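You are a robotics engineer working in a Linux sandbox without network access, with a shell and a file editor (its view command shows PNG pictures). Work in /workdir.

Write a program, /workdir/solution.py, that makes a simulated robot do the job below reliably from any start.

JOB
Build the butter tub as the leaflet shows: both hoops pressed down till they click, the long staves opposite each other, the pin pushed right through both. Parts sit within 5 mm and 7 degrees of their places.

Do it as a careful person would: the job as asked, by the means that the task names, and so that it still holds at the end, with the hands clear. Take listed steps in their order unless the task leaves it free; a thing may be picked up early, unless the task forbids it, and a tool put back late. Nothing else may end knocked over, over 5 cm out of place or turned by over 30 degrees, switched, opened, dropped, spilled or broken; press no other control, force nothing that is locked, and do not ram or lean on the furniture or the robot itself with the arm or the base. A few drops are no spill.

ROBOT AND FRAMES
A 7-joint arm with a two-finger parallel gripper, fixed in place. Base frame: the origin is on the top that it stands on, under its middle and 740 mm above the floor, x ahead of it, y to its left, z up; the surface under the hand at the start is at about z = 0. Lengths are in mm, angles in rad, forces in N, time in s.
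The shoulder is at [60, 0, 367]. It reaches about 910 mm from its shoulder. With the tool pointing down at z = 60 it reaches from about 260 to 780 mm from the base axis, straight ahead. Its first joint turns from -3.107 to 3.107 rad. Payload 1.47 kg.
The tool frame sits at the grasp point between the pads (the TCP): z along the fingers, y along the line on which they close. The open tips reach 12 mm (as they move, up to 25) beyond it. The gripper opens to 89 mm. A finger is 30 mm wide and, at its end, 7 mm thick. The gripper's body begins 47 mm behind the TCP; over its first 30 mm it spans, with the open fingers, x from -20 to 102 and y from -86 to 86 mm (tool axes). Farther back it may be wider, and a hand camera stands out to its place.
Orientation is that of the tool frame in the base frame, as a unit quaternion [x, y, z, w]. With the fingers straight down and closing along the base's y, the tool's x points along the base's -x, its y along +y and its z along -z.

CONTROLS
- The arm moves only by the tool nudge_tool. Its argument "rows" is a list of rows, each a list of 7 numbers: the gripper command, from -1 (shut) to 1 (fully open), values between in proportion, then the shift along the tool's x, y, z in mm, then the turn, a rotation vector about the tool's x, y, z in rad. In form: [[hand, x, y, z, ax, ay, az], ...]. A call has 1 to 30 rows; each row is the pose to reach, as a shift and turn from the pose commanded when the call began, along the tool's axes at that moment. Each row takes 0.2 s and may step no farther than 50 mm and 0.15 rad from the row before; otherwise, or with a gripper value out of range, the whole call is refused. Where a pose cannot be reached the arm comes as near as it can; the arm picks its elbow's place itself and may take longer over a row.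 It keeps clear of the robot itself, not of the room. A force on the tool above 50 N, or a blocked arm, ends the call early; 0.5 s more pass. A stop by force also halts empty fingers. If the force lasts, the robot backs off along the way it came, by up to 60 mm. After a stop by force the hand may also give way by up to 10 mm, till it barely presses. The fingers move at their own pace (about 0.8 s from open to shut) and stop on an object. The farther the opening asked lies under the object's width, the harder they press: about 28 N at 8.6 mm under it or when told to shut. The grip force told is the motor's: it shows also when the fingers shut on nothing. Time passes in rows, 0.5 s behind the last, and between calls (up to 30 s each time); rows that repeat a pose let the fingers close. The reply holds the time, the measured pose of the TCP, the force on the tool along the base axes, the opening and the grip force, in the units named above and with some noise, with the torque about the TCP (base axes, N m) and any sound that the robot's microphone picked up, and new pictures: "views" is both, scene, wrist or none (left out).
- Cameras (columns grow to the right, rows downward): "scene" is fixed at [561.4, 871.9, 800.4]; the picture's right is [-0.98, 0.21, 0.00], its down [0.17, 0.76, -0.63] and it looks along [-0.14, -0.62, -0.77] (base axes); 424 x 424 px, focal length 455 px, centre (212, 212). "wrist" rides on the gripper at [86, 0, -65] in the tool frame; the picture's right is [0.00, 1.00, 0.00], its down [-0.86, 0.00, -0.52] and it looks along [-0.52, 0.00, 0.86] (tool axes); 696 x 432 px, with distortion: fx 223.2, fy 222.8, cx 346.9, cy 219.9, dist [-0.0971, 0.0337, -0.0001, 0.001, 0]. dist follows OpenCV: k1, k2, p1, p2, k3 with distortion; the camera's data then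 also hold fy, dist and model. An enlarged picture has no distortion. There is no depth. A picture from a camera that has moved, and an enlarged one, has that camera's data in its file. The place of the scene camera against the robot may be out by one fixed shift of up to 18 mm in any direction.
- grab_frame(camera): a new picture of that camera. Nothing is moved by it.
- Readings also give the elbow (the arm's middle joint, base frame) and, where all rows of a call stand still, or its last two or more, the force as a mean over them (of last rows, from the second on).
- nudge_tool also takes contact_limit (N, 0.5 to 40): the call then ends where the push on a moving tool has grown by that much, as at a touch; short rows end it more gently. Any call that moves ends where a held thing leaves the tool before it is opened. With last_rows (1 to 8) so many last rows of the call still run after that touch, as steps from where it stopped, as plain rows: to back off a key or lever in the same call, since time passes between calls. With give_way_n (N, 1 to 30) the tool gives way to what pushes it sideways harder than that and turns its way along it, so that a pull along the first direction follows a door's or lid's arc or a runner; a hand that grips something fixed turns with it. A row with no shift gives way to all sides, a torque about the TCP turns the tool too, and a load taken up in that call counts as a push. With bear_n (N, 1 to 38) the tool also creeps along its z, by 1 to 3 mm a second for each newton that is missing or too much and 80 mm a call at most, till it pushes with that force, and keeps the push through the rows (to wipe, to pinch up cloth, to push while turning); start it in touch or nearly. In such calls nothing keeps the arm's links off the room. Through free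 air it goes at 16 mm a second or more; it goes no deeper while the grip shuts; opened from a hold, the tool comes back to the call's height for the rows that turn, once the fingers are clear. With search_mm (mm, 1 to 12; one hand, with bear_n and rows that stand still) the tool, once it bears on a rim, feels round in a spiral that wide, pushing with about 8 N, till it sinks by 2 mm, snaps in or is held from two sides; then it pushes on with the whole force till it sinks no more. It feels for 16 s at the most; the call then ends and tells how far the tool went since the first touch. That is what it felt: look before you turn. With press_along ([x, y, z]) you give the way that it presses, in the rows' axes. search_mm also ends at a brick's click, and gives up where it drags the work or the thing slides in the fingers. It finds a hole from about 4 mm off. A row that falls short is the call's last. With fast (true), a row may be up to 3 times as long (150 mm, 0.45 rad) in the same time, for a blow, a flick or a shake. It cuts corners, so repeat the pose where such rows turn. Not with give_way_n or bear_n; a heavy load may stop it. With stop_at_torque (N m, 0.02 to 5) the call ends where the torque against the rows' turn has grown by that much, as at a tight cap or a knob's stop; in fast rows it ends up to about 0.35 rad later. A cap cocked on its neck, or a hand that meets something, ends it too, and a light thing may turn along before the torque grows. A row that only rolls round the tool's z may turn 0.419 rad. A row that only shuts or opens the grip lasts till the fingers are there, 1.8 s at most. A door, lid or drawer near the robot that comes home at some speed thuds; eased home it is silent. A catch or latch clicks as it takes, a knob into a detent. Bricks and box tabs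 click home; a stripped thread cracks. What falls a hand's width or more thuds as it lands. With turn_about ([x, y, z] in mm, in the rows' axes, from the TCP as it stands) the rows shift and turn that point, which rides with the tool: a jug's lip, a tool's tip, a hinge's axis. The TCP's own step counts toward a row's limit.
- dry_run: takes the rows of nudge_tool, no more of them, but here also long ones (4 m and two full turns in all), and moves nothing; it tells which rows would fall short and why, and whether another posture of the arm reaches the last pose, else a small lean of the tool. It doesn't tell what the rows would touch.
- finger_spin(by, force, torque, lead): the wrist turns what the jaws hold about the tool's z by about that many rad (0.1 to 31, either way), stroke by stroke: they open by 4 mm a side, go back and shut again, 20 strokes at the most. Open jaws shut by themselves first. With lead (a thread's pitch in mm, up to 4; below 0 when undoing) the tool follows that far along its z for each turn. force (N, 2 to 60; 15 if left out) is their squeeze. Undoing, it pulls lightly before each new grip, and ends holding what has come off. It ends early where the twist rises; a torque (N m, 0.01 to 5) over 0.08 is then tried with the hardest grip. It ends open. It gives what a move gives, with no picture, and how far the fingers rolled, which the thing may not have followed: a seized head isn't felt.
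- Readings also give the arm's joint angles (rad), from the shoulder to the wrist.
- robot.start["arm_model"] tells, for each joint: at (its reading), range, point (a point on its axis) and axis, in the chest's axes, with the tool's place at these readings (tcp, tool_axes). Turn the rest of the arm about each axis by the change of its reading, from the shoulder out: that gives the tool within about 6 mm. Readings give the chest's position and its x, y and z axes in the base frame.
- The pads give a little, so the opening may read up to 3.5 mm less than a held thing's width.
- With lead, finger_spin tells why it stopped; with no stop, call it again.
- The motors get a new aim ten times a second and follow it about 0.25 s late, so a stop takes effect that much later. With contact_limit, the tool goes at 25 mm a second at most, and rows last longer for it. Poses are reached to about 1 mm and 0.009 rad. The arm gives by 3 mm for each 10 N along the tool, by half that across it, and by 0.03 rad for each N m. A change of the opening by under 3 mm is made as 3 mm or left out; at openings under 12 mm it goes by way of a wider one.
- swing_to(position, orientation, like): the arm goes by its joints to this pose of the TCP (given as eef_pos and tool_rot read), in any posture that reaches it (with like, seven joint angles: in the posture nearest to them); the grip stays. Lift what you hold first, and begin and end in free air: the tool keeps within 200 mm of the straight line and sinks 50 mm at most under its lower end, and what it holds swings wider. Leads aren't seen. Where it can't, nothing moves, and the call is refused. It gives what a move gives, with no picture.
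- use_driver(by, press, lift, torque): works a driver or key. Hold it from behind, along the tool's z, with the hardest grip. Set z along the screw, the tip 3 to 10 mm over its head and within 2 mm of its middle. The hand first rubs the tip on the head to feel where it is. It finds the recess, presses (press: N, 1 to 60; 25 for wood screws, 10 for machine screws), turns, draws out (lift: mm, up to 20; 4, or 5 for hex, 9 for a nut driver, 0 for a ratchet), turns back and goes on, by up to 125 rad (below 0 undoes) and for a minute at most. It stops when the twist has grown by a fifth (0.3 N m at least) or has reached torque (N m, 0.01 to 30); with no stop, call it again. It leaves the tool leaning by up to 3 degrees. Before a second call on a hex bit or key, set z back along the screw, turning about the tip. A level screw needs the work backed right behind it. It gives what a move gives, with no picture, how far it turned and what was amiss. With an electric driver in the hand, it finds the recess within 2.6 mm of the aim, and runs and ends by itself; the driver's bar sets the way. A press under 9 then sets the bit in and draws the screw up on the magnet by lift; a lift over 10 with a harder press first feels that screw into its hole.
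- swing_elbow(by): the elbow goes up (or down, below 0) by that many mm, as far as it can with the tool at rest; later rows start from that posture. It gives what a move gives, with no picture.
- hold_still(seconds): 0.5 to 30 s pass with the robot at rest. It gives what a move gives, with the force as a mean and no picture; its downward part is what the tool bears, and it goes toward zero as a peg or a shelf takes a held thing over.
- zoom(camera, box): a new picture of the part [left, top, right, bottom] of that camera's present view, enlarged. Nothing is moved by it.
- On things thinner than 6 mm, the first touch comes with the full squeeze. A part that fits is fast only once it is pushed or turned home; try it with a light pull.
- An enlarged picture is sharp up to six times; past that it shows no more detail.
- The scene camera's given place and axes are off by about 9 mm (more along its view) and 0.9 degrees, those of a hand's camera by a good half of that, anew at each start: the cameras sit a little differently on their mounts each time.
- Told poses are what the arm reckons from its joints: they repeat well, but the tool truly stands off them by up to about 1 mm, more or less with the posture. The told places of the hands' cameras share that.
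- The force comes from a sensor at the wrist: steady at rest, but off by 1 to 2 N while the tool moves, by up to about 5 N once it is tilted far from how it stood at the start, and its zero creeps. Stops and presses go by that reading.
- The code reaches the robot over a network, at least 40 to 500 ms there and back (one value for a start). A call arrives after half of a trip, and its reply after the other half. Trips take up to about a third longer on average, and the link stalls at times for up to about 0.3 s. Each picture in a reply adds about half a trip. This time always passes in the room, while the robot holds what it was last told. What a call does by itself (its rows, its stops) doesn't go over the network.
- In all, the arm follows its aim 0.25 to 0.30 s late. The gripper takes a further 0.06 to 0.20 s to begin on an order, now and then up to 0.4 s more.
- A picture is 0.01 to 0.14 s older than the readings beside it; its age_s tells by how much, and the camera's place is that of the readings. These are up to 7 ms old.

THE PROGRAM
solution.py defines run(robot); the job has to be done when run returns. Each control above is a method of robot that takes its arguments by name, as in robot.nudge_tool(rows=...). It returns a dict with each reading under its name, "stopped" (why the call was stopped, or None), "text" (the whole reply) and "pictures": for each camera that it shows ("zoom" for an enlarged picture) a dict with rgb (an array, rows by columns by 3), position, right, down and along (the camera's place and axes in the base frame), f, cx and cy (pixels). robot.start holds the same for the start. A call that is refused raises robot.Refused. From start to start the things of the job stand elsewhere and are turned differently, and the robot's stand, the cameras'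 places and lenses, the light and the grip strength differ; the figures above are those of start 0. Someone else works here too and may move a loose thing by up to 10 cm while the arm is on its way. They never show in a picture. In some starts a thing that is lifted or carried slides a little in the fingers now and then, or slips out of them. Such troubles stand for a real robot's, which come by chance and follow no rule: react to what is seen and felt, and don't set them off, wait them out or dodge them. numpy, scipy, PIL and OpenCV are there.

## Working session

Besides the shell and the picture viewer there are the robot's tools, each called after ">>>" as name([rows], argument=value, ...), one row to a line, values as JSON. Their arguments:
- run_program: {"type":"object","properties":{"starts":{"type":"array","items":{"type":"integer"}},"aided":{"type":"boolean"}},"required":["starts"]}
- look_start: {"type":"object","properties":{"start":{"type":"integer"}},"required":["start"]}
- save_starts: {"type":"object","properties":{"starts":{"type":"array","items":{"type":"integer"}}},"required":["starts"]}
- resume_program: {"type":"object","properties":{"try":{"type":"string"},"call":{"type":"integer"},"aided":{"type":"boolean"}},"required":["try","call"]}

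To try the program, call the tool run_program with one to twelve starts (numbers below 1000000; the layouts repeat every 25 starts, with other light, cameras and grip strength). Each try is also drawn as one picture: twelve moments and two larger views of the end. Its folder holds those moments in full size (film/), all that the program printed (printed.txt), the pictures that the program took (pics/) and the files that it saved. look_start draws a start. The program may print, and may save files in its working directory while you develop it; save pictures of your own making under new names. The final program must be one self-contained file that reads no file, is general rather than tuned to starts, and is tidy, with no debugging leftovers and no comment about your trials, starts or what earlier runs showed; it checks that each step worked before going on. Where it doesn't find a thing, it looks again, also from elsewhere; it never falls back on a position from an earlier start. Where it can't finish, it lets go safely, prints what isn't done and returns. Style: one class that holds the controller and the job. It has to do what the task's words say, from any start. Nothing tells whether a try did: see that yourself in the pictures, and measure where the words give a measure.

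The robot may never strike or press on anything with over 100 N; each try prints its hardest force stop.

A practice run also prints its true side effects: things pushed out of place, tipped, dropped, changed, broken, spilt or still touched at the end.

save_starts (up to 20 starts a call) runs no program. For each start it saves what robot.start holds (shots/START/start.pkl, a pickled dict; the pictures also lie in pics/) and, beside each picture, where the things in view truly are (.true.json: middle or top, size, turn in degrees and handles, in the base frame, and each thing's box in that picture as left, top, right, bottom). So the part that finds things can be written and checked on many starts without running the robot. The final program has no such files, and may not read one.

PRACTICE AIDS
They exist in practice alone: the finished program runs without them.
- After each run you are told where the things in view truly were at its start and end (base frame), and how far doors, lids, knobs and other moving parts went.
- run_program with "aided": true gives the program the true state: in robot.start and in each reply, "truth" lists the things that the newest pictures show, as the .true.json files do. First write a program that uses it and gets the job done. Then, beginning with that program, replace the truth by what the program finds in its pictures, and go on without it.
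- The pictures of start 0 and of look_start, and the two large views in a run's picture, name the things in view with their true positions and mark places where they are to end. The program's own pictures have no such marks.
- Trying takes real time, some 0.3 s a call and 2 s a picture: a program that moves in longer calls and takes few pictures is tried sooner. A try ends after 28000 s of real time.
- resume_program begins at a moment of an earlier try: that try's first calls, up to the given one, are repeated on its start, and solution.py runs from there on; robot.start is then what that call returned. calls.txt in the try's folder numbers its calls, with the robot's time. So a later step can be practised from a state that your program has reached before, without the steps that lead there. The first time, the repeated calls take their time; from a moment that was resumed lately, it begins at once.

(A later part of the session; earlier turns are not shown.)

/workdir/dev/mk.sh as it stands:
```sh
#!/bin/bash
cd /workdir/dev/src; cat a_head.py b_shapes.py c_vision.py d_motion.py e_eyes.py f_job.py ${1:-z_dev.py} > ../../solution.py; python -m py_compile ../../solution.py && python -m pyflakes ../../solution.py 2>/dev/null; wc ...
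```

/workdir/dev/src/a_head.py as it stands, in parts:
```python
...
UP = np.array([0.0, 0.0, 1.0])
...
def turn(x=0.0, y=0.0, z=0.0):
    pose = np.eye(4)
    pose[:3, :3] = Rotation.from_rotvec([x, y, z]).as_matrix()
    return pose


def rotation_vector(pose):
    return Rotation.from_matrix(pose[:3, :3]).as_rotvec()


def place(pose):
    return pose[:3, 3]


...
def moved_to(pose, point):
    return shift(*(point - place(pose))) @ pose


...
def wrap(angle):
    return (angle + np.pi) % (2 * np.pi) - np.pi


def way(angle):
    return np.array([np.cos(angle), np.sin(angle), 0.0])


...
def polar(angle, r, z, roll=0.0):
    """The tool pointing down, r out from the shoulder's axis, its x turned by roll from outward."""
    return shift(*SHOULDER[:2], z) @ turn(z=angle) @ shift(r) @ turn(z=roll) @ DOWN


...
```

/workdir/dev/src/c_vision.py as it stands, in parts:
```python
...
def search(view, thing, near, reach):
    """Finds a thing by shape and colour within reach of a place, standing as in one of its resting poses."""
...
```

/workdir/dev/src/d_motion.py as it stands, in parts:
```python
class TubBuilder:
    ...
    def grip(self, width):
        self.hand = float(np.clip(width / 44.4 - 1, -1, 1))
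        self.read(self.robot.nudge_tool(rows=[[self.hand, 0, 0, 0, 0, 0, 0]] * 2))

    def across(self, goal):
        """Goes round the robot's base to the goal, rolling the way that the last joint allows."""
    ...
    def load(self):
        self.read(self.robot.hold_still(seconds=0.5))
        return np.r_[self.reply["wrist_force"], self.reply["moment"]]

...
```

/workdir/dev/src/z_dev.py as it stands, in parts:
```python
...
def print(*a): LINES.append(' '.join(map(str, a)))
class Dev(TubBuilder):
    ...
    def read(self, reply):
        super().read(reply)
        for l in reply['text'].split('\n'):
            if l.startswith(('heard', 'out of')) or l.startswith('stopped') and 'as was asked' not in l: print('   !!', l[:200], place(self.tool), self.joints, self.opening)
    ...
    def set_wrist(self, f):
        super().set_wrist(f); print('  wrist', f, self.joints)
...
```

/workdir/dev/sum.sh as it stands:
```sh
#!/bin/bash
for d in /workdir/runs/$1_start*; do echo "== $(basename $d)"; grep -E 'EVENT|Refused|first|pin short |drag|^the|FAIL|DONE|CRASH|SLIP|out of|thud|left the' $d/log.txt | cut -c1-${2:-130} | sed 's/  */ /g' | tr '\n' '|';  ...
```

>>> run_program(starts=[100,102,105,106,107,108,110,111,112,113,114,115], aided=true)

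```text
start 100: the program ran to its end; ended at 906 s after 651 calls; force stops 0; side effects: none; picture: runs/052_start100/film.png
truly, at the start (base frame, mm): long stave middle [648.0, 208.0, 77.0], turned -136.0 degrees; short stave middle [585.0, 272.0, 58.0], turned -136.0 degrees; short stave middle [535.0, 224.0, 58.0], turned -136.0 degrees; short stave middle [485.0, 175.0, 58.0], turned -136.0 degrees; long stave middle [498.0, 61.0, 77.0], turned -136.0 degrees; short stave middle [435.0, 126.0, 58.0], turned -136.0 degrees; short stave middle [598.0, 159.0, 58.0], turned -136.0 degrees; short stave middle [548.0, 110.0, 58.0], turned -136.0 degrees; tub lid middle [602.0, 479.0, 17.0], turned 97.0 degrees; locking pin middle [264.0, -239.0, 22.0], turned -115.0 degrees; wide hoop middle [180.0, -138.0, 14.0], turned -134.0 degrees; narrow hoop middle [12.0, -265.0, 10.0], turned -172.0 degrees; tub leaflet middle [598.0, -89.0, 133.0], turned -132.0 degrees; tub bottom middle [318.0, 7.0, 15.0], turned -135.0 degrees; pin rest middle [266.0, -236.0, 12.0], turned -115.0 degrees
truly, at the end (base frame, mm): long stave middle [362.0, 49.0, 85.0], turned 135.0 degrees; short stave middle [361.0, -34.0, 66.0], turned 45.0 degrees; short stave middle [319.0, 66.0, 66.0], turned -180.0 degrees; short stave middle [276.0, 49.0, 66.0], turned -134.0 degrees; long stave middle [277.0, -35.0, 85.0], turned -45.0 degrees; short stave middle [260.0, 7.0, 66.0], turned -89.0 degrees; short stave middle [319.0, -51.0, 66.0], turned 0.0 degrees; tub lid middle [319.0, 8.0, 127.0], turned 45.0 degrees; locking pin middle [319.0, 9.0, 131.0], turned -135.0 degrees; wide hoop middle [319.0, 8.0, 26.0], turned -105.0 degrees; narrow hoop middle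 [319.0, 8.0, 104.0], turned -145.0 degrees; tub bottom middle [319.0, 8.0, 15.0], turned -135.0 degrees; pin rest middle [266.0, -236.0, 12.0], turned -115.0 degrees; tub leaflet middle [598.0, -89.0, 133.0], turned -132.0 degrees; stave stand middle [541.0, 167.0, 11.0], turned -136.0 degrees
['DONE 905.9']

start 102: the program ran to its end; ended at 897 s after 609 calls; force stops 0; side effects: none; picture: runs/052_start102/film.png
truly, at the start (base frame, mm): long stave middle [707.0, 227.0, 77.0], turned -135.0 degrees; short stave middle [643.0, 290.0, 58.0], turned -135.0 degrees; short stave middle [594.0, 241.0, 58.0], turned -135.0 degrees; short stave middle [544.0, 191.0, 58.0], turned -135.0 degrees; long stave middle [559.0, 78.0, 77.0], turned -135.0 degrees; short stave middle [495.0, 141.0, 58.0], turned -135.0 degrees; short stave middle [658.0, 177.0, 58.0], turned -135.0 degrees; short stave middle [608.0, 128.0, 58.0], turned -135.0 degrees; tub lid middle [706.0, 436.0, 17.0], turned -38.0 degrees; locking pin middle [399.0, -272.0, 22.0], turned -126.0 degrees; wide hoop middle [244.0, -140.0, 14.0], turned -131.0 degrees; narrow hoop middle [58.0, -247.0, 10.0], turned -113.0 degrees; tub bottom middle [389.0, 7.0, 15.0], turned -135.0 degrees; tub leaflet middle [686.0, -99.0, 133.0], turned -134.0 degrees; stave stand middle [601.0, 184.0, 11.0], turned -135.0 degrees; pin rest middle [401.0, -269.0, 12.0], turned -126.0 degrees
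truly, at the end (base frame, mm): long stave middle [432.0, 49.0, 85.0], turned 135.0 degrees; short stave middle [432.0, -35.0, 66.0], turned 46.0 degrees; short stave middle [331.0, 8.0, 66.0], turned -90.0 degrees; long stave middle [348.0, -35.0, 85.0], turned -45.0 degrees; short stave middle [390.0, 67.0, 66.0], turned -180.0 degrees; short stave middle [390.0, -51.0, 66.0], turned 0.0 degrees; short stave middle [348.0, 50.0, 66.0], turned -135.0 degrees; tub lid middle [390.0, 8.0, 127.0], turned 45.0 degrees; locking pin middle [390.0, 8.0, 131.0], turned -135.0 degrees; wide hoop middle [390.0, 7.0, 26.0], turned -97.0 degrees; narrow hoop middle [390.0, 7.0, 104.0], turned -82.0 degrees; tub bottom middle [390.0, 7.0, 15.0], turned -135.0 degrees; pin rest middle [401.0, -270.0, 12.0], turned -126.0 degrees; tub leaflet middle [686.0, -99.0, 133.0], turned -134.0 degrees; stave stand middle [601.0, 184.0, 11.0], turned -135.0 degrees
['DONE 896.3']

start 105: the program ran to its end; ended at 100 s after 54 calls; force stops 0; side effects: none; picture: runs/052_start105/film.png
truly, at the start (base frame, mm): long stave middle [502.0, 208.0, 77.0], turned -123.0 degrees; short stave middle [426.0, 257.0, 58.0], turned -123.0 degrees; short stave middle [388.0, 198.0, 58.0], turned -123.0 degrees; short stave middle [350.0, 139.0, 58.0], turned -123.0 degrees; long stave middle [388.0, 31.0, 77.0], turned -123.0 degrees; short stave middle [312.0, 80.0, 58.0], turned -123.0 degrees; short stave middle [464.0, 149.0, 58.0], turned -123.0 degrees; short stave middle [426.0, 90.0, 58.0], turned -123.0 degrees; tub lid middle [687.0, 229.0, 17.0], turned -95.0 degrees; locking pin middle [235.0, -335.0, 22.0], turned -140.0 degrees; wide hoop middle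 [146.0, -207.0, 14.0], turned -137.0 degrees; narrow hoop middle [-62.0, -295.0, 10.0], turned -161.0 degrees; tub leaflet middle [591.0, -196.0, 133.0], turned -134.0 degrees; tub bottom middle [283.0, -99.0, 15.0], turned -135.0 degrees; stave stand middle [407.0, 144.0, 11.0], turned -123.0 degrees; pin rest middle [238.0, -333.0, 12.0], turned -140.0 degrees
truly, at the end (base frame, mm): long stave middle [502.0, 208.0, 77.0], turned -123.0 degrees; short stave middle [426.0, 257.0, 58.0], turned -123.0 degrees; short stave middle [388.0, 198.0, 58.0], turned -123.0 degrees; short stave middle [350.0, 139.0, 58.0], turned -123.0 degrees; long stave middle [388.0, 31.0, 77.0], turned -123.0 degrees; short stave middle [312.0, 80.0, 58.0], turned -123.0 degrees; short stave middle [464.0, 149.0, 58.0], turned -123.0 degrees; short stave middle [426.0, 90.0, 58.0], turned -123.0 degrees; tub lid middle [687.0, 229.0, 17.0], turned -95.0 degrees; locking pin middle [235.0, -335.0, 22.0], turned -140.0 degrees; wide hoop middle [189.0, -210.0, 20.0], turned -128.0 degrees; narrow hoop middle [-62.0, -295.0, 10.0], turned -161.0 degrees; tub bottom middle [283.0, -99.0, 15.0], turned -135.0 degrees; pin rest middle [238.0, -333.0, 12.0], turned -140.0 degrees; tub leaflet middle [591.0, -196.0, 133.0], turned -134.0 degrees; juniper billet middle [241.0, -594.0, 28.0], turned -137.0 degrees
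['FAILED slip']

start 106: the program ran to its end; ended at 1185 s after 669 calls; force stops 0; side effects: none; picture: runs/052_start106/film.png
truly, at the start (base frame, mm): long stave middle [567.0, 302.0, 77.0], turned -131.0 degrees; short stave middle [499.0, 361.0, 58.0], turned -131.0 degrees; short stave middle [454.0, 308.0, 58.0], turned -131.0 degrees; short stave middle [408.0, 255.0, 58.0], turned -131.0 degrees; long stave middle [430.0, 143.0, 77.0], turned -131.0 degrees; short stave middle [362.0, 202.0, 58.0], turned -131.0 degrees; short stave middle [522.0, 249.0, 58.0], turned -131.0 degrees; short stave middle [476.0, 196.0, 58.0], turned -131.0 degrees; tub lid middle [719.0, 342.0, 17.0], turned 127.0 degrees; locking pin middle [292.0, -266.0, 22.0], turned -122.0 degrees; wide hoop middle [203.0, -141.0, 14.0], turned -113.0 degrees; tub bottom middle [354.0, -28.0, 15.0], turned -135.0 degrees; stave stand middle [465.0, 252.0, 11.0], turned -131.0 degrees; tub leaflet middle [636.0, -159.0, 133.0], turned -129.0 degrees
truly, at the end (base frame, mm): long stave middle [395.0, 14.0, 85.0], turned 135.0 degrees; short stave middle [396.0, -71.0, 66.0], turned 45.0 degrees; short stave middle [295.0, -29.0, 66.0], turned -90.0 degrees; long stave middle [312.0, -71.0, 85.0], turned -45.0 degrees; short stave middle [353.0, 31.0, 66.0], turned -179.0 degrees; short stave middle [354.0, -88.0, 66.0], turned 0.0 degrees; short stave middle [312.0, 13.0, 66.0], turned -135.0 degrees; tub lid middle [354.0, -29.0, 127.0], turned 45.0 degrees; locking pin middle [354.0, -28.0, 131.0], turned -134.0 degrees; wide hoop middle [354.0, -28.0, 26.0], turned -82.0 degrees; narrow hoop middle [354.0, -28.0, 104.0], turned -129.0 degrees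; tub bottom middle [354.0, -28.0, 15.0], turned -135.0 degrees; pin rest middle [294.0, -264.0, 12.0], turned -122.0 degrees; tub leaflet middle [636.0, -159.0, 133.0], turned -129.0 degrees; stave stand middle [464.0, 252.0, 11.0], turned -131.0 degrees
['DONE 1183.7']

start 107: the program ran to its end; ended at 478 s after 305 calls; force stops 0; side effects: none; picture: runs/052_start107/film.png
truly, at the start (base frame, mm): long stave middle [655.0, 44.0, 77.0], turned -141.0 degrees; short stave middle [598.0, 114.0, 58.0], turned -141.0 degrees; short stave middle [544.0, 70.0, 58.0], turned -141.0 degrees; short stave middle [490.0, 26.0, 58.0], turned -141.0 degrees; long stave middle [492.0, -88.0, 77.0], turned -141.0 degrees; short stave middle [436.0, -19.0, 58.0], turned -141.0 degrees; short stave middle [601.0, 0.0, 58.0], turned -141.0 degrees; short stave middle [547.0, -44.0, 58.0], turned -141.0 degrees; tub lid middle [573.0, 316.0, 17.0], turned -168.0 degrees; locking pin middle [252.0, -356.0, 22.0], turned -107.0 degrees; wide hoop middle [153.0, -215.0, 14.0], turned -135.0 degrees; narrow hoop middle [-53.0, -309.0, 10.0], turned -131.0 degrees; tub leaflet middle [593.0, -226.0, 133.0], turned -133.0 degrees; pin rest middle [253.0, -352.0, 12.0], turned -107.0 degrees; tub bottom middle [283.0, -99.0, 15.0], turned -135.0 degrees
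truly, at the end (base frame, mm): long stave middle [325.0, -58.0, 85.0], turned 135.0 degrees; short stave middle [326.0, -140.0, 66.0], turned 46.0 degrees; short stave middle [544.0, 70.0, 58.0], turned -141.0 degrees; short stave middle [490.0, 26.0, 58.0], turned -141.0 degrees; long stave middle [241.0, -141.0, 85.0], turned -45.0 degrees; short stave middle [424.0, -6.0, 57.0], turned -141.0 degrees; short stave middle [492.0, -28.0, 29.0], turned 123.0 degrees; short stave middle [283.0, -158.0, 66.0], turned -1.0 degrees; tub lid middle [573.0, 316.0, 17.0], turned -168.0 degrees; locking pin middle [252.0, -356.0, 22.0], turned -107.0 degrees; wide hoop middle [283.0, -99.0, 26.0], turned -107.0 degrees; narrow hoop middle [-53.0, -309.0, 10.0], turned -131.0 degrees; stave stand middle [545.0, 13.0, 11.0], turned -141.0 degrees; tub leaflet middle [593.0, -226.0, 133.0], turned -133.0 degrees; tub bottom middle [283.0, -99.0, 15.0], turned -135.0 degrees; juniper billet middle [877.0, 43.0, 20.0], turned -132.0 degrees
['FAILED slip']

start 108: the program ran to its end; ended at 92 s after 47 calls; force stops 0; side effects: none; picture: runs/052_start108/film.png
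truly, at the start (base frame, mm): long stave middle [516.0, 169.0, 77.0], turned -150.0 degrees; short stave middle [471.0, 247.0, 58.0], turned -150.0 degrees; short stave middle [411.0, 212.0, 58.0], turned -150.0 degrees; short stave middle [350.0, 177.0, 58.0], turned -150.0 degrees; long stave middle [334.0, 65.0, 77.0], turned -150.0 degrees; short stave middle [289.0, 143.0, 58.0], turned -150.0 degrees; short stave middle [455.0, 134.0, 58.0], turned -150.0 degrees; short stave middle [394.0, 99.0, 58.0], turned -150.0 degrees; tub lid middle [679.0, 145.0, 17.0], turned 45.0 degrees; locking pin middle [231.0, -357.0, 22.0], turned -112.0 degrees; wide hoop middle [143.0, -235.0, 14.0], turned -130.0 degrees; stave stand middle [402.0, 156.0, 11.0], turned -150.0 degrees; tub bottom middle [283.0, -99.0, 15.0], turned -135.0 degrees; tub leaflet middle [522.0, -183.0, 133.0], turned -143.0 degrees
truly, at the end (base frame, mm): long stave middle [516.0, 169.0, 77.0], turned -150.0 degrees; short stave middle [471.0, 247.0, 58.0], turned -150.0 degrees; short stave middle [411.0, 212.0, 58.0], turned -150.0 degrees; short stave middle [350.0, 177.0, 58.0], turned -150.0 degrees; long stave middle [334.0, 65.0, 77.0], turned -150.0 degrees; short stave middle [289.0, 143.0, 58.0], turned -150.0 degrees; short stave middle [455.0, 134.0, 58.0], turned -150.0 degrees; short stave middle [394.0, 99.0, 58.0], turned -150.0 degrees; tub lid middle [679.0, 145.0, 17.0], turned 45.0 degrees; locking pin middle [231.0, -357.0, 22.0], turned -112.0 degrees; wide hoop middle [144.0, -237.0, 14.0], turned -131.0 degrees; narrow hoop middle [-44.0, -295.0, 10.0], turned -129.0 degrees; pin rest middle [232.0, -354.0, 12.0], turned -112.0 degrees; tub bottom middle [283.0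, -99.0, 15.0], turned -135.0 degrees; juniper billet middle [241.0, -594.0, 28.0], turned -137.0 degrees; tub leaflet middle [522.0, -183.0, 133.0], turned -143.0 degrees
['FAILED slip']

start 110: the program ran to its end; ended at 633 s after 386 calls; force stops 0; side effects: bt stave2 is still touched; picture: runs/052_start110/film.png
truly, at the start (base frame, mm): long stave middle [306.0, 323.0, 77.0], turned -90.0 degrees; short stave middle [216.0, 324.0, 58.0], turned -90.0 degrees; short stave middle [215.0, 254.0, 58.0], turned -90.0 degrees; short stave middle [215.0, 184.0, 58.0], turned -90.0 degrees; long stave middle [304.0, 113.0, 77.0], turned -90.0 degrees; short stave middle [215.0, 114.0, 58.0], turned -90.0 degrees; short stave middle [305.0, 253.0, 58.0], turned -90.0 degrees; short stave middle [305.0, 183.0, 58.0], turned -90.0 degrees; tub lid middle [285.0, 489.0, 17.0], turned 68.0 degrees; locking pin middle [462.0, -257.0, 22.0], turned -53.0 degrees; wide hoop middle [182.0, -260.0, 14.0], turned -85.0 degrees; narrow hoop middle [191.0, -462.0, 10.0], turned -95.0 degrees; stave stand middle [260.0, 219.0, 11.0], turned -90.0 degrees; tub leaflet middle [548.0, 74.0, 133.0], turned -93.0 degrees; juniper billet middle [590.0, 450.0, 20.0], turned -87.0 degrees
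truly, at the end (base frame, mm): long stave middle [270.0, -131.0, 85.0], turned 1.0 degrees; short stave middle [312.0, -29.0, 66.0], turned 135.0 degrees; short stave middle [250.0, 22.0, 235.0], turned -90.0 degrees; short stave middle [215.0, 184.0, 58.0], turned -90.0 degrees; long stave middle [270.0, -10.0, 85.0], turned -180.0 degrees; short stave middle [215.0, 114.0, 58.0], turned -90.0 degrees; short stave middle [329.0, -71.0, 66.0], turned 91.0 degrees; short stave middle [311.0, -113.0, 66.0], turned 45.0 degrees; tub lid middle [285.0, 489.0, 17.0], turned 68.0 degrees; locking pin middle [462.0, -257.0, 22.0], turned -52.0 degrees; wide hoop middle [271.0, -71.0, 26.0], turned -52.0 degrees; tub bottom middle [271.0, -71.0, 15.0], turned -90.0 degrees; stave stand middle [260.0, 219.0, 11.0], turned -90.0 degrees; tub leaflet middle [548.0, 74.0, 133.0], turned -93.0 degrees; pin rest middle [460.0, -255.0, 12.0], turned -53.0 degrees
['FAILED the arm did not get where it should']

start 111: the program ran to its end; ended at 803 s after 614 calls; force stops 0; side effects: none; picture: runs/052_start111/film.png
truly, at the start (base frame, mm): long stave middle [611.0, -315.0, 77.0], turned 178.0 degrees; short stave middle [614.0, -225.0, 58.0], turned 178.0 degrees; short stave middle [544.0, -222.0, 58.0], turned 178.0 degrees; short stave middle [474.0, -220.0, 58.0], turned 178.0 degrees; long stave middle [401.0, -308.0, 77.0], turned 178.0 degrees; short stave middle [404.0, -218.0, 58.0], turned 178.0 degrees; short stave middle [541.0, -312.0, 58.0], turned 178.0 degrees; short stave middle [471.0, -310.0, 58.0], turned 178.0 degrees; tub lid middle [691.0, -57.0, 17.0], turned 99.0 degrees; locking pin middle [35.0, -372.0, 22.0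], turned -177.0 degrees; wide hoop middle [40.0, -239.0, 14.0], turned 155.0 degrees; narrow hoop middle [-177.0, -233.0, 10.0], turned 166.0 degrees; tub bottom middle [230.0, -270.0, 15.0], turned 180.0 degrees; tub leaflet middle [296.0, -538.0, 133.0], turned 176.0 degrees; pin rest middle [38.0, -372.0, 12.0], turned -177.0 degrees; stave stand middle [507.0, -266.0, 11.0], turned 178.0 degrees
truly, at the end (base frame, mm): long stave middle [289.0, -270.0, 85.0], turned 90.0 degrees; short stave middle [230.0, -330.0, 66.0], turned 0.0 degrees; short stave middle [189.0, -229.0, 66.0], turned -135.0 degrees; long stave middle [170.0, -270.0, 85.0], turned -90.0 degrees; short stave middle [272.0, -229.0, 66.0], turned 136.0 degrees; short stave middle [188.0, -312.0, 66.0], turned -45.0 degrees; short stave middle [230.0, -211.0, 66.0], turned 180.0 degrees; tub lid middle [230.0, -271.0, 127.0], turned 0.0 degrees; locking pin middle [230.0, -271.0, 131.0], turned 180.0 degrees; wide hoop middle [230.0, -270.0, 26.0], turned -176.0 degrees; narrow hoop middle [230.0, -270.0, 104.0], turned -166.0 degrees; tub bottom middle [230.0, -270.0, 15.0], turned 180.0 degrees; pin rest middle [38.0, -373.0, 12.0], turned -177.0 degrees; tub leaflet middle [296.0, -538.0, 133.0], turned 176.0 degrees; stave stand middle [507.0, -266.0, 11.0], turned 178.0 degrees
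['DONE 802.9']

start 112: the program ran to its end; ended at 996 s after 682 calls; force stops 0; side effects: none; picture: runs/052_start112/film.png
truly, at the start (base frame, mm): long stave middle [485.0, 234.0, 77.0], turned -119.0 degrees; short stave middle [407.0, 278.0, 58.0], turned -119.0 degrees; short stave middle [373.0, 217.0, 58.0], turned -119.0 degrees; short stave middle [339.0, 155.0, 58.0], turned -119.0 degrees; long stave middle [383.0, 51.0, 77.0], turned -119.0 degrees; short stave middle [305.0, 94.0, 58.0], turned -119.0 degrees; short stave middle [451.0, 173.0, 58.0], turned -119.0 degrees; short stave middle [417.0, 112.0, 58.0], turned -119.0 degrees; tub lid middle [674.0, 119.0, 17.0], turned 154.0 degrees; locking pin middle [201.0, -348.0, 22.0], turned -130.0 degrees; wide hoop middle [129.0, -233.0, 14.0], turned -138.0 degrees; narrow hoop middle [-57.0, -316.0, 10.0], turned -140.0 degrees; tub leaflet middle [482.0, -297.0, 133.0], turned -133.0 degrees; pin rest middle [204.0, -345.0, 12.0], turned -130.0 degrees; tub bottom middle [283.0, -99.0, 15.0], turned -135.0 degrees; juniper billet middle [241.0, -594.0, 28.0], turned -137.0 degrees
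truly, at the end (base frame, mm): long stave middle [325.0, -57.0, 85.0], turned 135.0 degrees; short stave middle [325.0, -141.0, 66.0], turned 46.0 degrees; short stave middle [224.0, -98.0, 66.0], turned -91.0 degrees; long stave middle [240.0, -141.0, 85.0], turned -46.0 degrees; short stave middle [283.0, -40.0, 66.0], turned 180.0 degrees; short stave middle [283.0, -157.0, 66.0], turned 0.0 degrees; short stave middle [242.0, -57.0, 66.0], turned -135.0 degrees; tub lid middle [283.0, -99.0, 127.0], turned -135.0 degrees; locking pin middle [283.0, -99.0, 131.0], turned -136.0 degrees; wide hoop middle [282.0, -99.0, 26.0], turned -107.0 degrees; narrow hoop middle [282.0, -99.0, 104.0], turned -110.0 degrees; tub bottom middle [282.0, -99.0, 15.0], turned -135.0 degrees; pin rest middle [204.0, -346.0, 12.0], turned -130.0 degrees; tub leaflet middle [482.0, -297.0, 133.0], turned -133.0 degrees; stave stand middle [395.0, 164.0, 11.0], turned -119.0 degrees
['DONE 995.4']

start 113: the program ran to its end; ended at 696 s after 420 calls; force stops 0; side effects: bt stave3 is still touched; picture: runs/052_start113/film.png
truly, at the start (base frame, mm): long stave middle [318.0, 497.0, 77.0], turned -78.0 degrees; short stave middle [230.0, 479.0, 58.0], turned -78.0 degrees; short stave middle [244.0, 410.0, 58.0], turned -78.0 degrees; short stave middle [259.0, 341.0, 58.0], turned -78.0 degrees; long stave middle [361.0, 291.0, 77.0], turned -78.0 degrees; short stave middle [273.0, 273.0, 58.0], turned -78.0 degrees; short stave middle [333.0, 428.0, 58.0], turned -78.0 degrees; short stave middle [347.0, 359.0, 58.0], turned -78.0 degrees; tub lid middle [150.0, 625.0, 17.0], turned 9.0 degrees; locking pin middle [357.0, -90.0, 22.0],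 turned -99.0 degrees; wide hoop middle [206.0, -46.0, 14.0], turned -99.0 degrees; narrow hoop middle [157.0, -268.0, 10.0], turned -59.0 degrees; tub leaflet middle [564.0, 236.0, 133.0], turned -90.0 degrees; pin rest middle [357.0, -87.0, 12.0], turned -99.0 degrees; tub bottom middle [270.0, 130.0, 15.0], turned -90.0 degrees; juniper billet middle [590.0, -250.0, 28.0], turned -92.0 degrees
truly, at the end (base frame, mm): long stave middle [270.0, 189.0, 85.0], turned -180.0 degrees; short stave middle [329.0, 130.0, 66.0], turned 90.0 degrees; short stave middle [210.0, 131.0, 66.0], turned -90.0 degrees; short stave middle [223.0, 94.0, 236.0], turned -49.0 degrees; long stave middle [269.0, 72.0, 85.0], turned 0.0 degrees; short stave middle [273.0, 273.0, 58.0], turned -78.0 degrees; short stave middle [311.0, 88.0, 66.0], turned 45.0 degrees; short stave middle [311.0, 172.0, 66.0], turned 135.0 degrees; tub lid middle [150.0, 625.0, 17.0], turned 9.0 degrees; locking pin middle [355.0, -90.0, 22.0], turned -99.0 degrees; wide hoop middle [270.0, 130.0, 26.0], turned -69.0 degrees; narrow hoop middle [157.0, -268.0, 10.0], turned -59.0 degrees; tub bottom middle [270.0, 130.0, 15.0], turned -90.0 degrees; pin rest middle [358.0, -87.0, 12.0], turned -99.0 degrees; stave stand middle [295.0, 385.0, 11.0], turned -78.0 degrees; tub leaflet middle [564.0, 236.0, 133.0], turned -90.0 degrees
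['FAILED the arm did not get where it should']

start 114: the program ran to its end; ended at 1032 s after 643 calls; force stops 0; side effects: none; picture: runs/052_start114/film.png
truly, at the start (base frame, mm): long stave middle [692.0, 90.0, 77.0], turned -139.0 degrees; short stave middle [633.0, 157.0, 58.0], turned -139.0 degrees; short stave middle [580.0, 111.0, 58.0], turned -139.0 degrees; short stave middle [527.0, 66.0, 58.0], turned -139.0 degrees; long stave middle [533.0, -48.0, 77.0], turned -139.0 degrees; short stave middle [474.0, 20.0, 58.0], turned -139.0 degrees; short stave middle [639.0, 44.0, 58.0], turned -139.0 degrees; short stave middle [586.0, -2.0, 58.0], turned -139.0 degrees; tub lid middle [688.0, 350.0, 17.0], turned -101.0 degrees; locking pin middle [316.0, -234.0, 22.0], turned -140.0 degrees; wide hoop middle [167.0, -180.0, 14.0], turned -117.0 degrees; narrow hoop middle [8.0, -299.0, 10.0], turned -149.0 degrees; stave stand middle [583.0, 55.0, 11.0], turned -139.0 degrees; tub bottom middle [318.0, -64.0, 15.0], turned -135.0 degrees; tub leaflet middle [597.0, -208.0, 133.0], turned -134.0 degrees; pin rest middle [319.0, -232.0, 12.0], turned -140.0 degrees
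truly, at the end (base frame, mm): long stave middle [361.0, -22.0, 85.0], turned 135.0 degrees; short stave middle [361.0, -107.0, 66.0], turned 45.0 degrees; short stave middle [277.0, -22.0, 66.0], turned -135.0 degrees; long stave middle [277.0, -106.0, 85.0], turned -46.0 degrees; short stave middle [260.0, -63.0, 66.0], turned -91.0 degrees; short stave middle [319.0, -122.0, 66.0], turned -1.0 degrees; short stave middle [319.0, -4.0, 66.0], turned 179.0 degrees; tub lid middle [319.0, -64.0, 127.0], turned -135.0 degrees; locking pin middle [319.0, -65.0, 131.0], turned -135.0 degrees; wide hoop middle [319.0, -64.0, 26.0], turned -88.0 degrees; narrow hoop middle [319.0, -64.0, 104.0], turned -122.0 degrees; tub bottom middle [319.0, -64.0, 15.0], turned -135.0 degrees; pin rest middle [319.0, -232.0, 12.0], turned -140.0 degrees; tub leaflet middle [597.0, -208.0, 133.0], turned -134.0 degrees; stave stand middle [583.0, 55.0, 11.0], turned -139.0 degrees
['DONE 1031.9']

start 115: the program ran to its end; ended at 315 s after 207 calls; force stops 0; side effects: bt stave0 is still touched; picture: runs/052_start115/film.png
truly, at the start (base frame, mm): long stave middle [430.0, 599.0, 77.0], turned -111.0 degrees; short stave middle [346.0, 632.0, 58.0], turned -111.0 degrees; short stave middle [321.0, 567.0, 58.0], turned -111.0 degrees; short stave middle [295.0, 501.0, 58.0], turned -111.0 degrees; long stave middle [354.0, 404.0, 77.0], turned -111.0 degrees; short stave middle [270.0, 436.0, 58.0], turned -111.0 degrees; short stave middle [405.0, 534.0, 58.0], turned -111.0 degrees; short stave middle [379.0, 469.0, 58.0], turned -111.0 degrees; tub lid middle [255.0, 776.0, 17.0], turned -177.0 degrees; locking pin middle [381.0, -30.0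, 22.0], turned -81.0 degrees; wide hoop middle [223.0, 36.0, 14.0], turned -94.0 degrees; narrow hoop middle [261.0, -150.0, 10.0], turned -91.0 degrees; pin rest middle [381.0, -26.0, 12.0], turned -81.0 degrees; tub leaflet middle [582.0, 279.0, 133.0], turned -89.0 degrees; tub bottom middle [270.0, 230.0, 15.0], turned -90.0 degrees; juniper billet middle [590.0, -150.0, 28.0], turned -92.0 degrees
truly, at the end (base frame, mm): long stave middle [428.0, 596.0, 242.0], turned -112.0 degrees; short stave middle [346.0, 632.0, 58.0], turned -111.0 degrees; short stave middle [321.0, 567.0, 58.0], turned -111.0 degrees; short stave middle [295.0, 501.0, 58.0], turned -111.0 degrees; long stave middle [270.0, 171.0, 85.0], turned 0.0 degrees; short stave middle [270.0, 436.0, 58.0], turned -111.0 degrees; short stave middle [405.0, 534.0, 58.0], turned -111.0 degrees; short stave middle [379.0, 469.0, 58.0], turned -111.0 degrees; tub lid middle [255.0, 776.0, 17.0], turned -177.0 degrees; locking pin middle [380.0, -30.0, 22.0], turned -81.0 degrees; wide hoop middle [270.0, 230.0, 26.0], turned -66.0 degrees; narrow hoop middle [261.0, -150.0, 10.0], turned -91.0 degrees; stave stand middle [350.0, 518.0, 11.0], turned -111.0 degrees; juniper billet middle [590.0, 750.0, 20.0], turned -87.0 degrees; tub leaflet middle [582.0, 279.0, 133.0], turned -89.0 degrees
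['FAILED the arm did not get where it should']
```

```bash
cd /workdir; sed -i 's/hoop proud|lid proud|//; s/|BAD//' dev/sum.sh; dev/sum.sh 052
```

```text
== 052_start100
 [122 t791] drag [1.4, 1.9, 7.2]|the arm did not get where it should| [146 t904] pin short -0.25 [-0.6, -0.2, 0.6]|DONE 905.9|
== 052_start102
EVENT slide wide hoop [ 0.2 -0. 15.5] -1.0|EVENT slide short stave [-0.4 -0.4 6.9] 0.0| [121 t761] drag [1.9, 2.6, 6.7]|the arm did not get where it should| [137 t894] pin short -0.43 [-0.2, 0.0, 0.3]|DONE 896.3|
== 052_start105
 !! heard: thud [ 282.4 -216.5 236.3] [-0.7 -0.4 -0.1 2.7 -0. 0.8 1.8] 0.0| !! stopped in row 4: the held thing left the tool; the commanded pose is now the measured one [ 282.4 -216.5 236.3] [-0.7 -0.4|the wide hoop slipped out|SLIP [ 282.4 -216.5 236.3] in tub [ 83.9 83.1 236.3]|FAILED slip|
== 052_start106
the narrow hoop is no longer where it was| [127 t1007] drag [3.3, 2.0, 6.6]|the arm did not get where it should| [151 t1181] pin short -0.78 [-0.2, -0.5, -0.6]|DONE 1183.7|
== 052_start107
EVENT slide locking pin [-1.6 0. 0. ] 3.0|EVENT slide locking pin [ 1.4 0.1 -0.9] 1.0| !! heard: thud [520. -33.3 278.8] [-0.4 0. 0.3 2.2 -0. 0.9 -0.2] 0.0| !! stopped in row 5: the held thing left the tool; the commanded pose is now the measured one [520. -33.3 278.8] [-0.4 0. 0|the short stave slipped out|SLIP [520. -33.3 278.8] in tub [-213.8 122.1 278.8]|FAILED slip|
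== 052_start108
 !! stopped in row 4: the held thing left the tool; the commanded pose is now the measured one [ 159.9 -301.5 63.1] [-1. 0.2|the wide hoop slipped out|SLIP [ 159.9 -301.5 63.1] in tub [231. 55.9 63.1]|FAILED slip|
== 052_start110
EVENT slide wide hoop [ 0.9 -0.3 6.1] -0.0|EVENT slide short stave [1. 0.1 3.8] 1.0| !! out of reach, approached as far as the arm can: row 7 (row 7: the arm would meet the robot's body; short by 9.0 mm and 0.0 r|the arm did not get where it should|EVENT slide short stave [-0.6 0.3 4.4] 1.0| !! out of reach, approached as far as the arm can: row 8 (row 8: the arm would meet the robot's body; short by 35.0 mm and 0.0 |the arm did not get where it should| !! out of reach, approached as far as the arm can: row 7 (row 7: the arm would meet the robot's body; short by 4.0 mm and 0.0 r|the arm did not get where it should|FAILED the arm did not get where it should|
== 052_start111
the narrow hoop is no longer where it was| [140 t800] pin short 0.04 [-0.2, -0.3, 0.8]|DONE 802.9|
== 052_start112
EVENT slide locking pin [ 1. -0.3 -1.6] 1.0|the narrow hoop did not click| [147 t992] pin short -0.34 [0.4, -0.5, -0.8]|DONE 995.4|
== 052_start113
 !! out of reach, approached as far as the arm can: row 8 (row 8: the arm would meet the robot's body; short by 17.0 mm and 0.07|the arm did not get where it should| !! out of reach, approached as far as the arm can: row 8 (row 8: the arm would meet the robot's body; short by 15.0 mm and 0.05|the arm did not get where it should| !! out of reach, approached as far as the arm can: row 8 (row 8: the arm would meet the robot's body; short by 15.0 mm and 0.05|the arm did not get where it should|FAILED the arm did not get where it should|
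== 052_start114
 [121 t901] drag [0.2, 0.0, 5.9]|the arm did not get where it should| [145 t1029] pin short 0.28 [-1.3, -0.5, -0.1]|DONE 1031.9|
== 052_start115
EVENT slide wide hoop [ 0.7 -0. 5.5] 1.0| !! out of reach, approached as far as the arm can: row 2 (row 2: the arm is stretched; short by 18.0 mm and 0.0 rad) [430.1 596|the arm did not get where it should| !! out of reach, approached as far as the arm can: row 2 (row 2: the arm is stretched; short by 7.0 mm and 0.0 rad) [428.7 595.|FAILED the arm did not get where it should|
```

```bash
cd /workdir/runs; for s in 110 113; do grep -B3 -m2 'out of reach' 052_start$s/log.txt | cut -c1-300 | sed 's/.*row [0-9]: the arm/the arm/'; done; grep -A8 drag 052_start100/log.txt | cut -c1-150; grep -B22 -A3 'did not click' 052_start112/log.txt | cut -c1-120 | awk 'NR<9 || NR%3==0'; grep -B1 -A1 -m1 'pin on narrow' 052_start112/log.txt; cat ../dev/kin.py | head -50
```

```text
  [75 t549] stand share 0.71
  [75 t549] track short stave d [-0.1 -0.3  0. ] [ 0.   0.  -0.1] 0.79 err [-1.   0.6  0. ] tilt 0/0
  [76 t558] hold short stave d [-0.5 -0.7  0.2] [-0.1  0.1  0. ] 0.8 0.8 0.82 err [-0.6 -0.1  0.5] tilt 0/0
the arm would meet the robot's body; short by 9.0 mm and 0.0 rad) [249.6  26.5 279.3] [-1.4  1.1  2.2  2.7  2.4 -1.4 -0.2] 13.2
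--
  [79 t581] stand share 0.7
  [79 t581] track short stave d [-0.1  0.5  0. ] [0.  0.  0.2] 0.81 err [-1.1  0.4 -0. ] tilt 0/0
  [80 t593] hold short stave d [-0.5 -0.3  0. ] [ 0.1  0.2 -0.2] 0.8 0.8 0.81 err [ 0.1  0.3 -0.4] tilt 0/0
the arm would meet the robot's body; short by 35.0 mm and 0.0 rad) [248.3  16.8 278.7] [-1.5  1.   2.2  2.7  2.4 -1.3 -0.3] 13.2
  [82 t611] stand share 0.7
  [82 t611] track short stave d [-0.2 -0.4  0. ] [ 0.   0.  -0.4] 0.76 err [ 0.2 -0.8 -0. ] tilt 0/0
  [83 t623] hold short stave d [-0.1 -0.4 -0.1] [-0.1 -0.2 -0.1] 0.7 0.7 0.71 err [-0.4 -0.9 -0.2] tilt 1/0
the arm would meet the robot's body; short by 17.0 mm and 0.07 rad) [222.   94.7 279.1] [-1.2  0.9  2.3  2.7  2.5 -1.2 -0.7] 13.1
--
  [86 t649] stand share 0.73
  [86 t649] track short stave d [-0.2 -0.1  0. ] [ 0.   0.  -0.2] 0.77 err [ 0.  -0.7 -0. ] tilt 0/0
  [87 t658] hold short stave d [ 0.  -0.1 -0.1] [-0.1 -0.2 -0. ] 0.7 0.7 0.71 err [ 0.2 -0.4 -0.6] tilt 0/0
the arm would meet the robot's body; short by 15.0 mm and 0.052 rad) [222.6  92.4 278.8] [-1.2  0.9  2.3  2.7  2.5 -1.2 -0.7] 13.1
  [122 t791] drag [1.4, 1.9, 7.2]
the arm did not get where it should
  [123 t794] still tub lid d [-6.  0.  0.] [0. 0. 3.] 0.04 err [ 15.3 -31.2  -0. ] tilt 0/0 BAD
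  [123 t794] choose 13.43 0
  [124 t798] search tub lid 0.72
  [126 t802] confirm tub lid [0.76]
  [126 t802] choose 0 0
  [127 t808] track tub lid d [ 0.4 -0.5  0. ] [0.  0.  0.1] 0.73 err [ 0.2 -0.  -0. ] tilt 0/0
  [128 t810] track tub lid d [-0.3  0.1  0. ] [0.  0.  0.2] 0.65 err [-0.1  0.1 -0. ] tilt 0/0
  [104 t668] choose 31.91 -1
  wrist -1 [ 0.2  0.5 -1.4  1.8 -2.6 -1.3 -2.1]
  [105 t690] track locking pin d [-0.8 -0.3  0. ] [0. 0. 0.] 0.77 err [-0.7 -0.6  0.2] tilt 0/0
  [106 t692] track locking pin d [-0.2  0.   0. ] [ 0.   0.  -0.1] 0.82 err [-0.9 -0.5  0.2] tilt 0/0
  [107 t699] hold locking pin d [-0.1 -0.3  0.2] [-0.  -0.1  0.2] 0.78 0.78 0.78 err [-0.6  0.1  0.4] tilt 0/1
  [108 t704] hold locking pin d [ 0.1 -0.3  0.1] [-0.  -0.1  0.2] 0.62 0.62 0.64 err [-0.8 -0.1  0.5] tilt 1/1
  [109 t704] tub [-0.4 -0.2] 0.56
  [110 t710] inspect locking pin d [2.4 0.2 0. ] [0.  0.  0.4] 0.59 err [ 1.4  0.3 -0.7] tilt 1/2
  [110 t710] pin on narrow [  3.2   0.2 121.4]
  [110 t727] press 133.0 [ 0.4  0.3  0.1 -0.   0.1  0. ]
  [110 t733] press 131.4 [ 0.5  1.2  8.8 -0.1 -0.  -0. ]
  [110 t739] press 130.2 [-0.7  0.7 22.2 -0.3 -0.1 -0.1]
  [110 t746] press 128.8 [-0.7  0.  35.3 -0.1 -0.3 -0.1]
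  [111 t752] still locking pin d [-4.  -1.7  0.1] [-0.   0.  -0.4] 0.67 err [-1.6  0.6  1.4] tilt 1/22
  [110 t710] inspect locking pin d [2.4 0.2 0. ] [0.  0.  0.4] 0.59 err [ 1.4  0.3 -0.7] tilt 1/2
  [110 t710] pin on narrow [  3.2   0.2 121.4]
  [110 t710] choose 4.83 -1
import numpy as np,pickle
from scipy.spatial.transform import Rotation as Ro
class Arm:
    def __init__(s,start):
        m=start['arm_model']; s.at=np.array(m['at']); s.rng=np.array(m['range']); o=np.array(start['chest position'])
        s.pt=np.array(m['point'])+o; s.ax=np.array(m['axis']); s.ax/=np.linalg.norm(s.ax,axis=1)[:,None]; s.tcp=np.array(m['tcp'])+o; s.R=Ro.from_matrix(np.array(m['tool_axes']).T).as_matrix()
    def fk(s,q):
        M=np.eye(3); t=np.zeros(3); P=[];A=[]
        Rs=Ro.from_rotvec(s.ax*(np.asarray(q)-s.at)[:,None]).as_matrix()
        for i in range(7):
            P.append(M@s.pt[i]+t); A.append(M@s.ax[i]); t=t+M@(s.pt[i]-Rs[i]@s.pt[i]); M=M@Rs[i]
        return M@s.tcp+t,M@s.R,np.array(P),np.array(A)
    def ik(s,p,R,q,fix=None):
        q=np.array(q,float); fr=[i for i in range(7) if i!=fix]
        for _ in range(100):
            a,b,P,A=s.fk(q); e=np.r_[(p-a)/300,Ro.from_matrix(R@b.T).as_rotvec()]
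            if np.abs(e).max()<1e-4: return q
            J=np.r_[np.cross(A,a-P).T/300,A.T][:,fr]
            d=J.T@np.linalg.solve(J@J.T+1e-3*np.eye(6),e); q[fr]+=d*min(1,.3/abs(d).max())
        return None
```

```bash
cd /workdir; grep -h -E 'track tub lid|hold tub lid|confirm tub lid' runs/052_start102/log.txt | cut -c1-120; python - <<'E'
import pickle,numpy as np
for s in (100,102,106,114):
    L=pickle.load(open(f'runs/052_start{s}/log.pkl','rb'))['log']
    print(s,[round(np.hypot(t['centre'][0]-60,t['centre'][1])) for e in L if e['name']=='tub lid' and e['kind']=='track' for t in e['truth'] if t['name']=='tub lid'])
E
cat > dev/src/z_x.py <<'E'
import re
np.set_printoptions(precision=1, suppress=True, linewidth=170)
TubBuilder.note = lambda *a: None
def run(robot):
    b = TubBuilder(robot); out = []
    b.back = 0.0
    for wrist in (1, -1):
        b.set_wrist(0); b.set_wrist(wrist); b.grip(13)
        for z in (110, 150, 200, 240, 280):
            line = []
            for roll in np.radians([180, 135, 90, 45, 0, -45, -90, -135]):
                p = polar(0, 330, z, roll)
                if abs(wrap(-roll + (np.pi + 0.75) * wrist)) > 2.6: line.append('  . '); continue
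                b.across(polar(0, 330, 280, roll))
                rs = list(range(300, 120, -10)); poses = [p] + [polar(0, r, z, roll) for r in rs]
                rows = [[b.hand, *map(float, place(s)), *map(float, rotation_vector(s))] for s in [inv(b.tool) @ q for q in poses]]
                t = robot.dry_run(rows=rows)['text']
                m = re.search(r'row (\d+)', t)
                if not out: out.append(t)
                line.append(f"{([330] + rs)[int(m[1]) - 1]}{'b' if 'body' in t else 'j' if 'joint' in t else '?'}" if m else ' ok ')
            out.append(f'{wrist} {z} ' + ' '.join(line))
    print('\n'.join(out))
E
dev/mk.sh z_x.py
```

```text
  [120 t746] confirm tub lid [0.79]
  [121 t753] track tub lid d [0.4 0.5 0. ] [ 0.  0. -0.] 0.75 err [-0.5 -0.  -0. ] tilt 0/0
  [125 t801] confirm tub lid [0.66]
  [126 t807] track tub lid d [0.5 0.6 0. ] [0.  0.  0.1] 0.77 err [ 0.5  0.4 -0. ] tilt 0/0
  [127 t809] track tub lid d [ 0.3 -0.5  0. ] [ 0.   0.  -0.1] 0.71 err [ 0.8 -0.1 -0. ] tilt 0/0
  [128 t819] hold tub lid d [ 0.3 -0.3  0.8] [ 0.2  0.1 -0. ] 0.76 0.76 0.77 err [ 1.1 -0.2  0.5] tilt 0/0
  [129 t825] hold tub lid d [-0. -0.  0.] [0.1 0.  0.1] 0.75 0.75 0.75 err [ 0.2 -0.5  1.4] tilt 0/0
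100 [723, 685, 685]
102 [779, 695, 695]
106 [742, 687, 687]
114 [719, 692, 692]
1238 ../../solution.py
```

>>> run_program(starts=[110], aided=true)

```text
start 110: the program ran to its end; ended at 297 s after 165 calls; force stops 0; side effects: none; picture: runs/053_start110/film.png
truly, at the start (base frame, mm): long stave middle [306.0, 323.0, 77.0], turned -90.0 degrees; short stave middle [216.0, 324.0, 58.0], turned -90.0 degrees; short stave middle [215.0, 254.0, 58.0], turned -90.0 degrees; short stave middle [215.0, 184.0, 58.0], turned -90.0 degrees; long stave middle [304.0, 113.0, 77.0], turned -90.0 degrees; short stave middle [215.0, 114.0, 58.0], turned -90.0 degrees; short stave middle [305.0, 253.0, 58.0], turned -90.0 degrees; short stave middle [305.0, 183.0, 58.0], turned -90.0 degrees; tub lid middle [285.0, 489.0, 17.0], turned 68.0 degrees; locking pin middle [462.0, -257.0, 22.0], turned -53.0 degrees; wide hoop middle [182.0, -260.0, 14.0], turned -85.0 degrees; narrow hoop middle [191.0, -462.0, 10.0], turned -95.0 degrees; stave stand middle [260.0, 219.0, 11.0], turned -90.0 degrees; tub leaflet middle [548.0, 74.0, 133.0], turned -93.0 degrees; juniper billet middle [590.0, 450.0, 20.0], turned -87.0 degrees
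truly, at the end (base frame, mm): long stave middle [306.0, 323.0, 77.0], turned -90.0 degrees; short stave middle [216.0, 324.0, 58.0], turned -90.0 degrees; short stave middle [215.0, 254.0, 58.0], turned -90.0 degrees; short stave middle [215.0, 184.0, 58.0], turned -90.0 degrees; long stave middle [304.0, 113.0, 77.0], turned -90.0 degrees; short stave middle [215.0, 114.0, 58.0], turned -90.0 degrees; short stave middle [305.0, 253.0, 58.0], turned -90.0 degrees; short stave middle [305.0, 183.0, 58.0], turned -90.0 degrees; tub lid middle [285.0, 489.0, 17.0], turned 68.0 degrees; locking pin middle [462.0, -257.0, 22.0], turned -53.0 degrees; wide hoop middle [182.0, -260.0, 14.0], turned -85.0 degrees; tub leaflet middle [548.0, 74.0, 133.0], turned -93.0 degrees; tub bottom middle [270.0, -70.0, 15.0], turned -90.0 degrees; stave stand middle [260.0, 219.0, 11.0], turned -90.0 degrees; pin rest middle [460.0, -255.0, 12.0], turned -53.0 degrees
would fall short: row 15, 16, 17, 18, 19 (row 15: the arm would meet the robot's body; short by 10.0 mm and 0.0 rad; no clear posture reaches the last pose from here; it does with the tool turned by [0.0, 0.524, 0.0] rad about the base axes)
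1 110 170b 150j 150j   .  160b 150j 160b 160b
1 150 170b 150b 150b   .  170b 140b 140b 140b
1 200 170b 160b 150b   .  150b 140b 150b 140b
1 240 180b 140b 130b   .  160b 150b 160b 180b
1 280 210b 160b 150b   .  160b 170b 170b 200b
-1 110 170b  ok  130b  ok   ok    .  150j  ok 
-1 150 170b  ok   ok   ok   ok    .   ok   ok 
-1 200 170b  ok   ok   ok   ok    .   ok   ok 
-1 240 160b  ok   ok   ok   ok    .   ok   ok 
-1 280 180b  ok   ok   ok   ok    .   ok   ok
```

```bash
cd /workdir; cat > dev/src/z_x.py <<'E'
import re
np.set_printoptions(precision=1, suppress=True, linewidth=170)
TubBuilder.note = lambda *a: None
def run(robot):
    b = TubBuilder(robot); out = []
    b.back = 0.3
    def scan(poses, labels):
        rows = [[b.hand, *map(float, place(s)), *map(float, rotation_vector(s))] for s in [inv(b.tool) @ q for q in poses]]
        t = robot.dry_run(rows=rows)['text']; m = re.search(r'row (\d+)', t)
        return f"{labels[int(m[1]) - 1]}{'b' if 'body' in t else 'j' if 'joint' in t else '?'}" if m else ' ok '
    rs = list(range(330, 120, -10))
    b.set_wrist(0); b.set_wrist(-1); b.grip(13)
    for a in (0.5, 0.8, 1.1, 1.4):
        line = []
        for roll in np.radians([135, 90, 45, 0, -90, -135]):
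            try: b.across(polar(a, 400, 280, roll))
            except Setback: line.append('xxxx'); continue
            line.append(scan([polar(a, r, 280, roll) for r in rs], rs) + '/' + scan([polar(a, r, 110, roll) for r in rs], rs) + f' q1={b.joints[0]:.1f}')
        out.append(f'-1 a={a} ' + ' | '.join(line))
    b.across(polar(0.3, 400, 280, 1.5)); b.set_wrist(0); b.set_wrist(1)
    for roll in np.radians([90, -90, -125]):
        b.across(polar(0.55, 400, 280, roll)); b.across(polar(0.55, 230, 280, roll)); line = []
        for by in (0, -60, 120):
            if by: b.read(robot.swing_elbow(by=by))
            rr = list(range(230, 120, -10))
            line.append(f'{b.joints} ' + scan([polar(0.55, r, 280, roll) for r in rr], rr) + '/' + scan([polar(0.55, r, 255, roll) for r in rr], rr) + '/' + scan([moved_to(turn(*-np.cross(way(0.55), UP) * 0.2) @ polar(0.55, r, 280, roll), place(polar(0.55, r, 280))) for r in rr], rr))
        out.append(f'+1 {roll:.1f} ' + ' | '.join(line))
    print('\n'.join(out))
E
dev/mk.sh z_x.py; python - <<'E'
import json,glob,numpy as np
o=[]
for s in range(25):
    for f in glob.glob(f'/workdir/shots/{s}/pics/*.true.json'):
        b=[t for t in json.load(open(f))['things'] if t['name']=='tub bottom']
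        if b: c=b[0]['centre']; o.append((s,round(np.hypot(c[0]-60,c[1])),round(float(np.arctan2(c[1],c[0]-60)),2))); break
print(o)
E
```

```text
1244 ../../solution.py
[(0, 258, 0.03), (1, 311, 0.83), (2, 329, 0.02), (3, 244, -0.42), (4, 225, -0.12), (5, 244, -0.42), (6, 295, -0.09), (7, 244, -0.42), (9, 270, -0.68), (10, 221, -0.32), (11, 319, -1.01), (12, 244, -0.42), (13, 247, 0.55), (14, 266, -0.24), (15, 311, 0.83), (16, 266, -0.24), (17, 295, -0.09), (18, 244, -0.42), (19, 270, -0.68), (20, 295, -0.09), (21, 244, -0.42), (23, 221, -0.32)]
```

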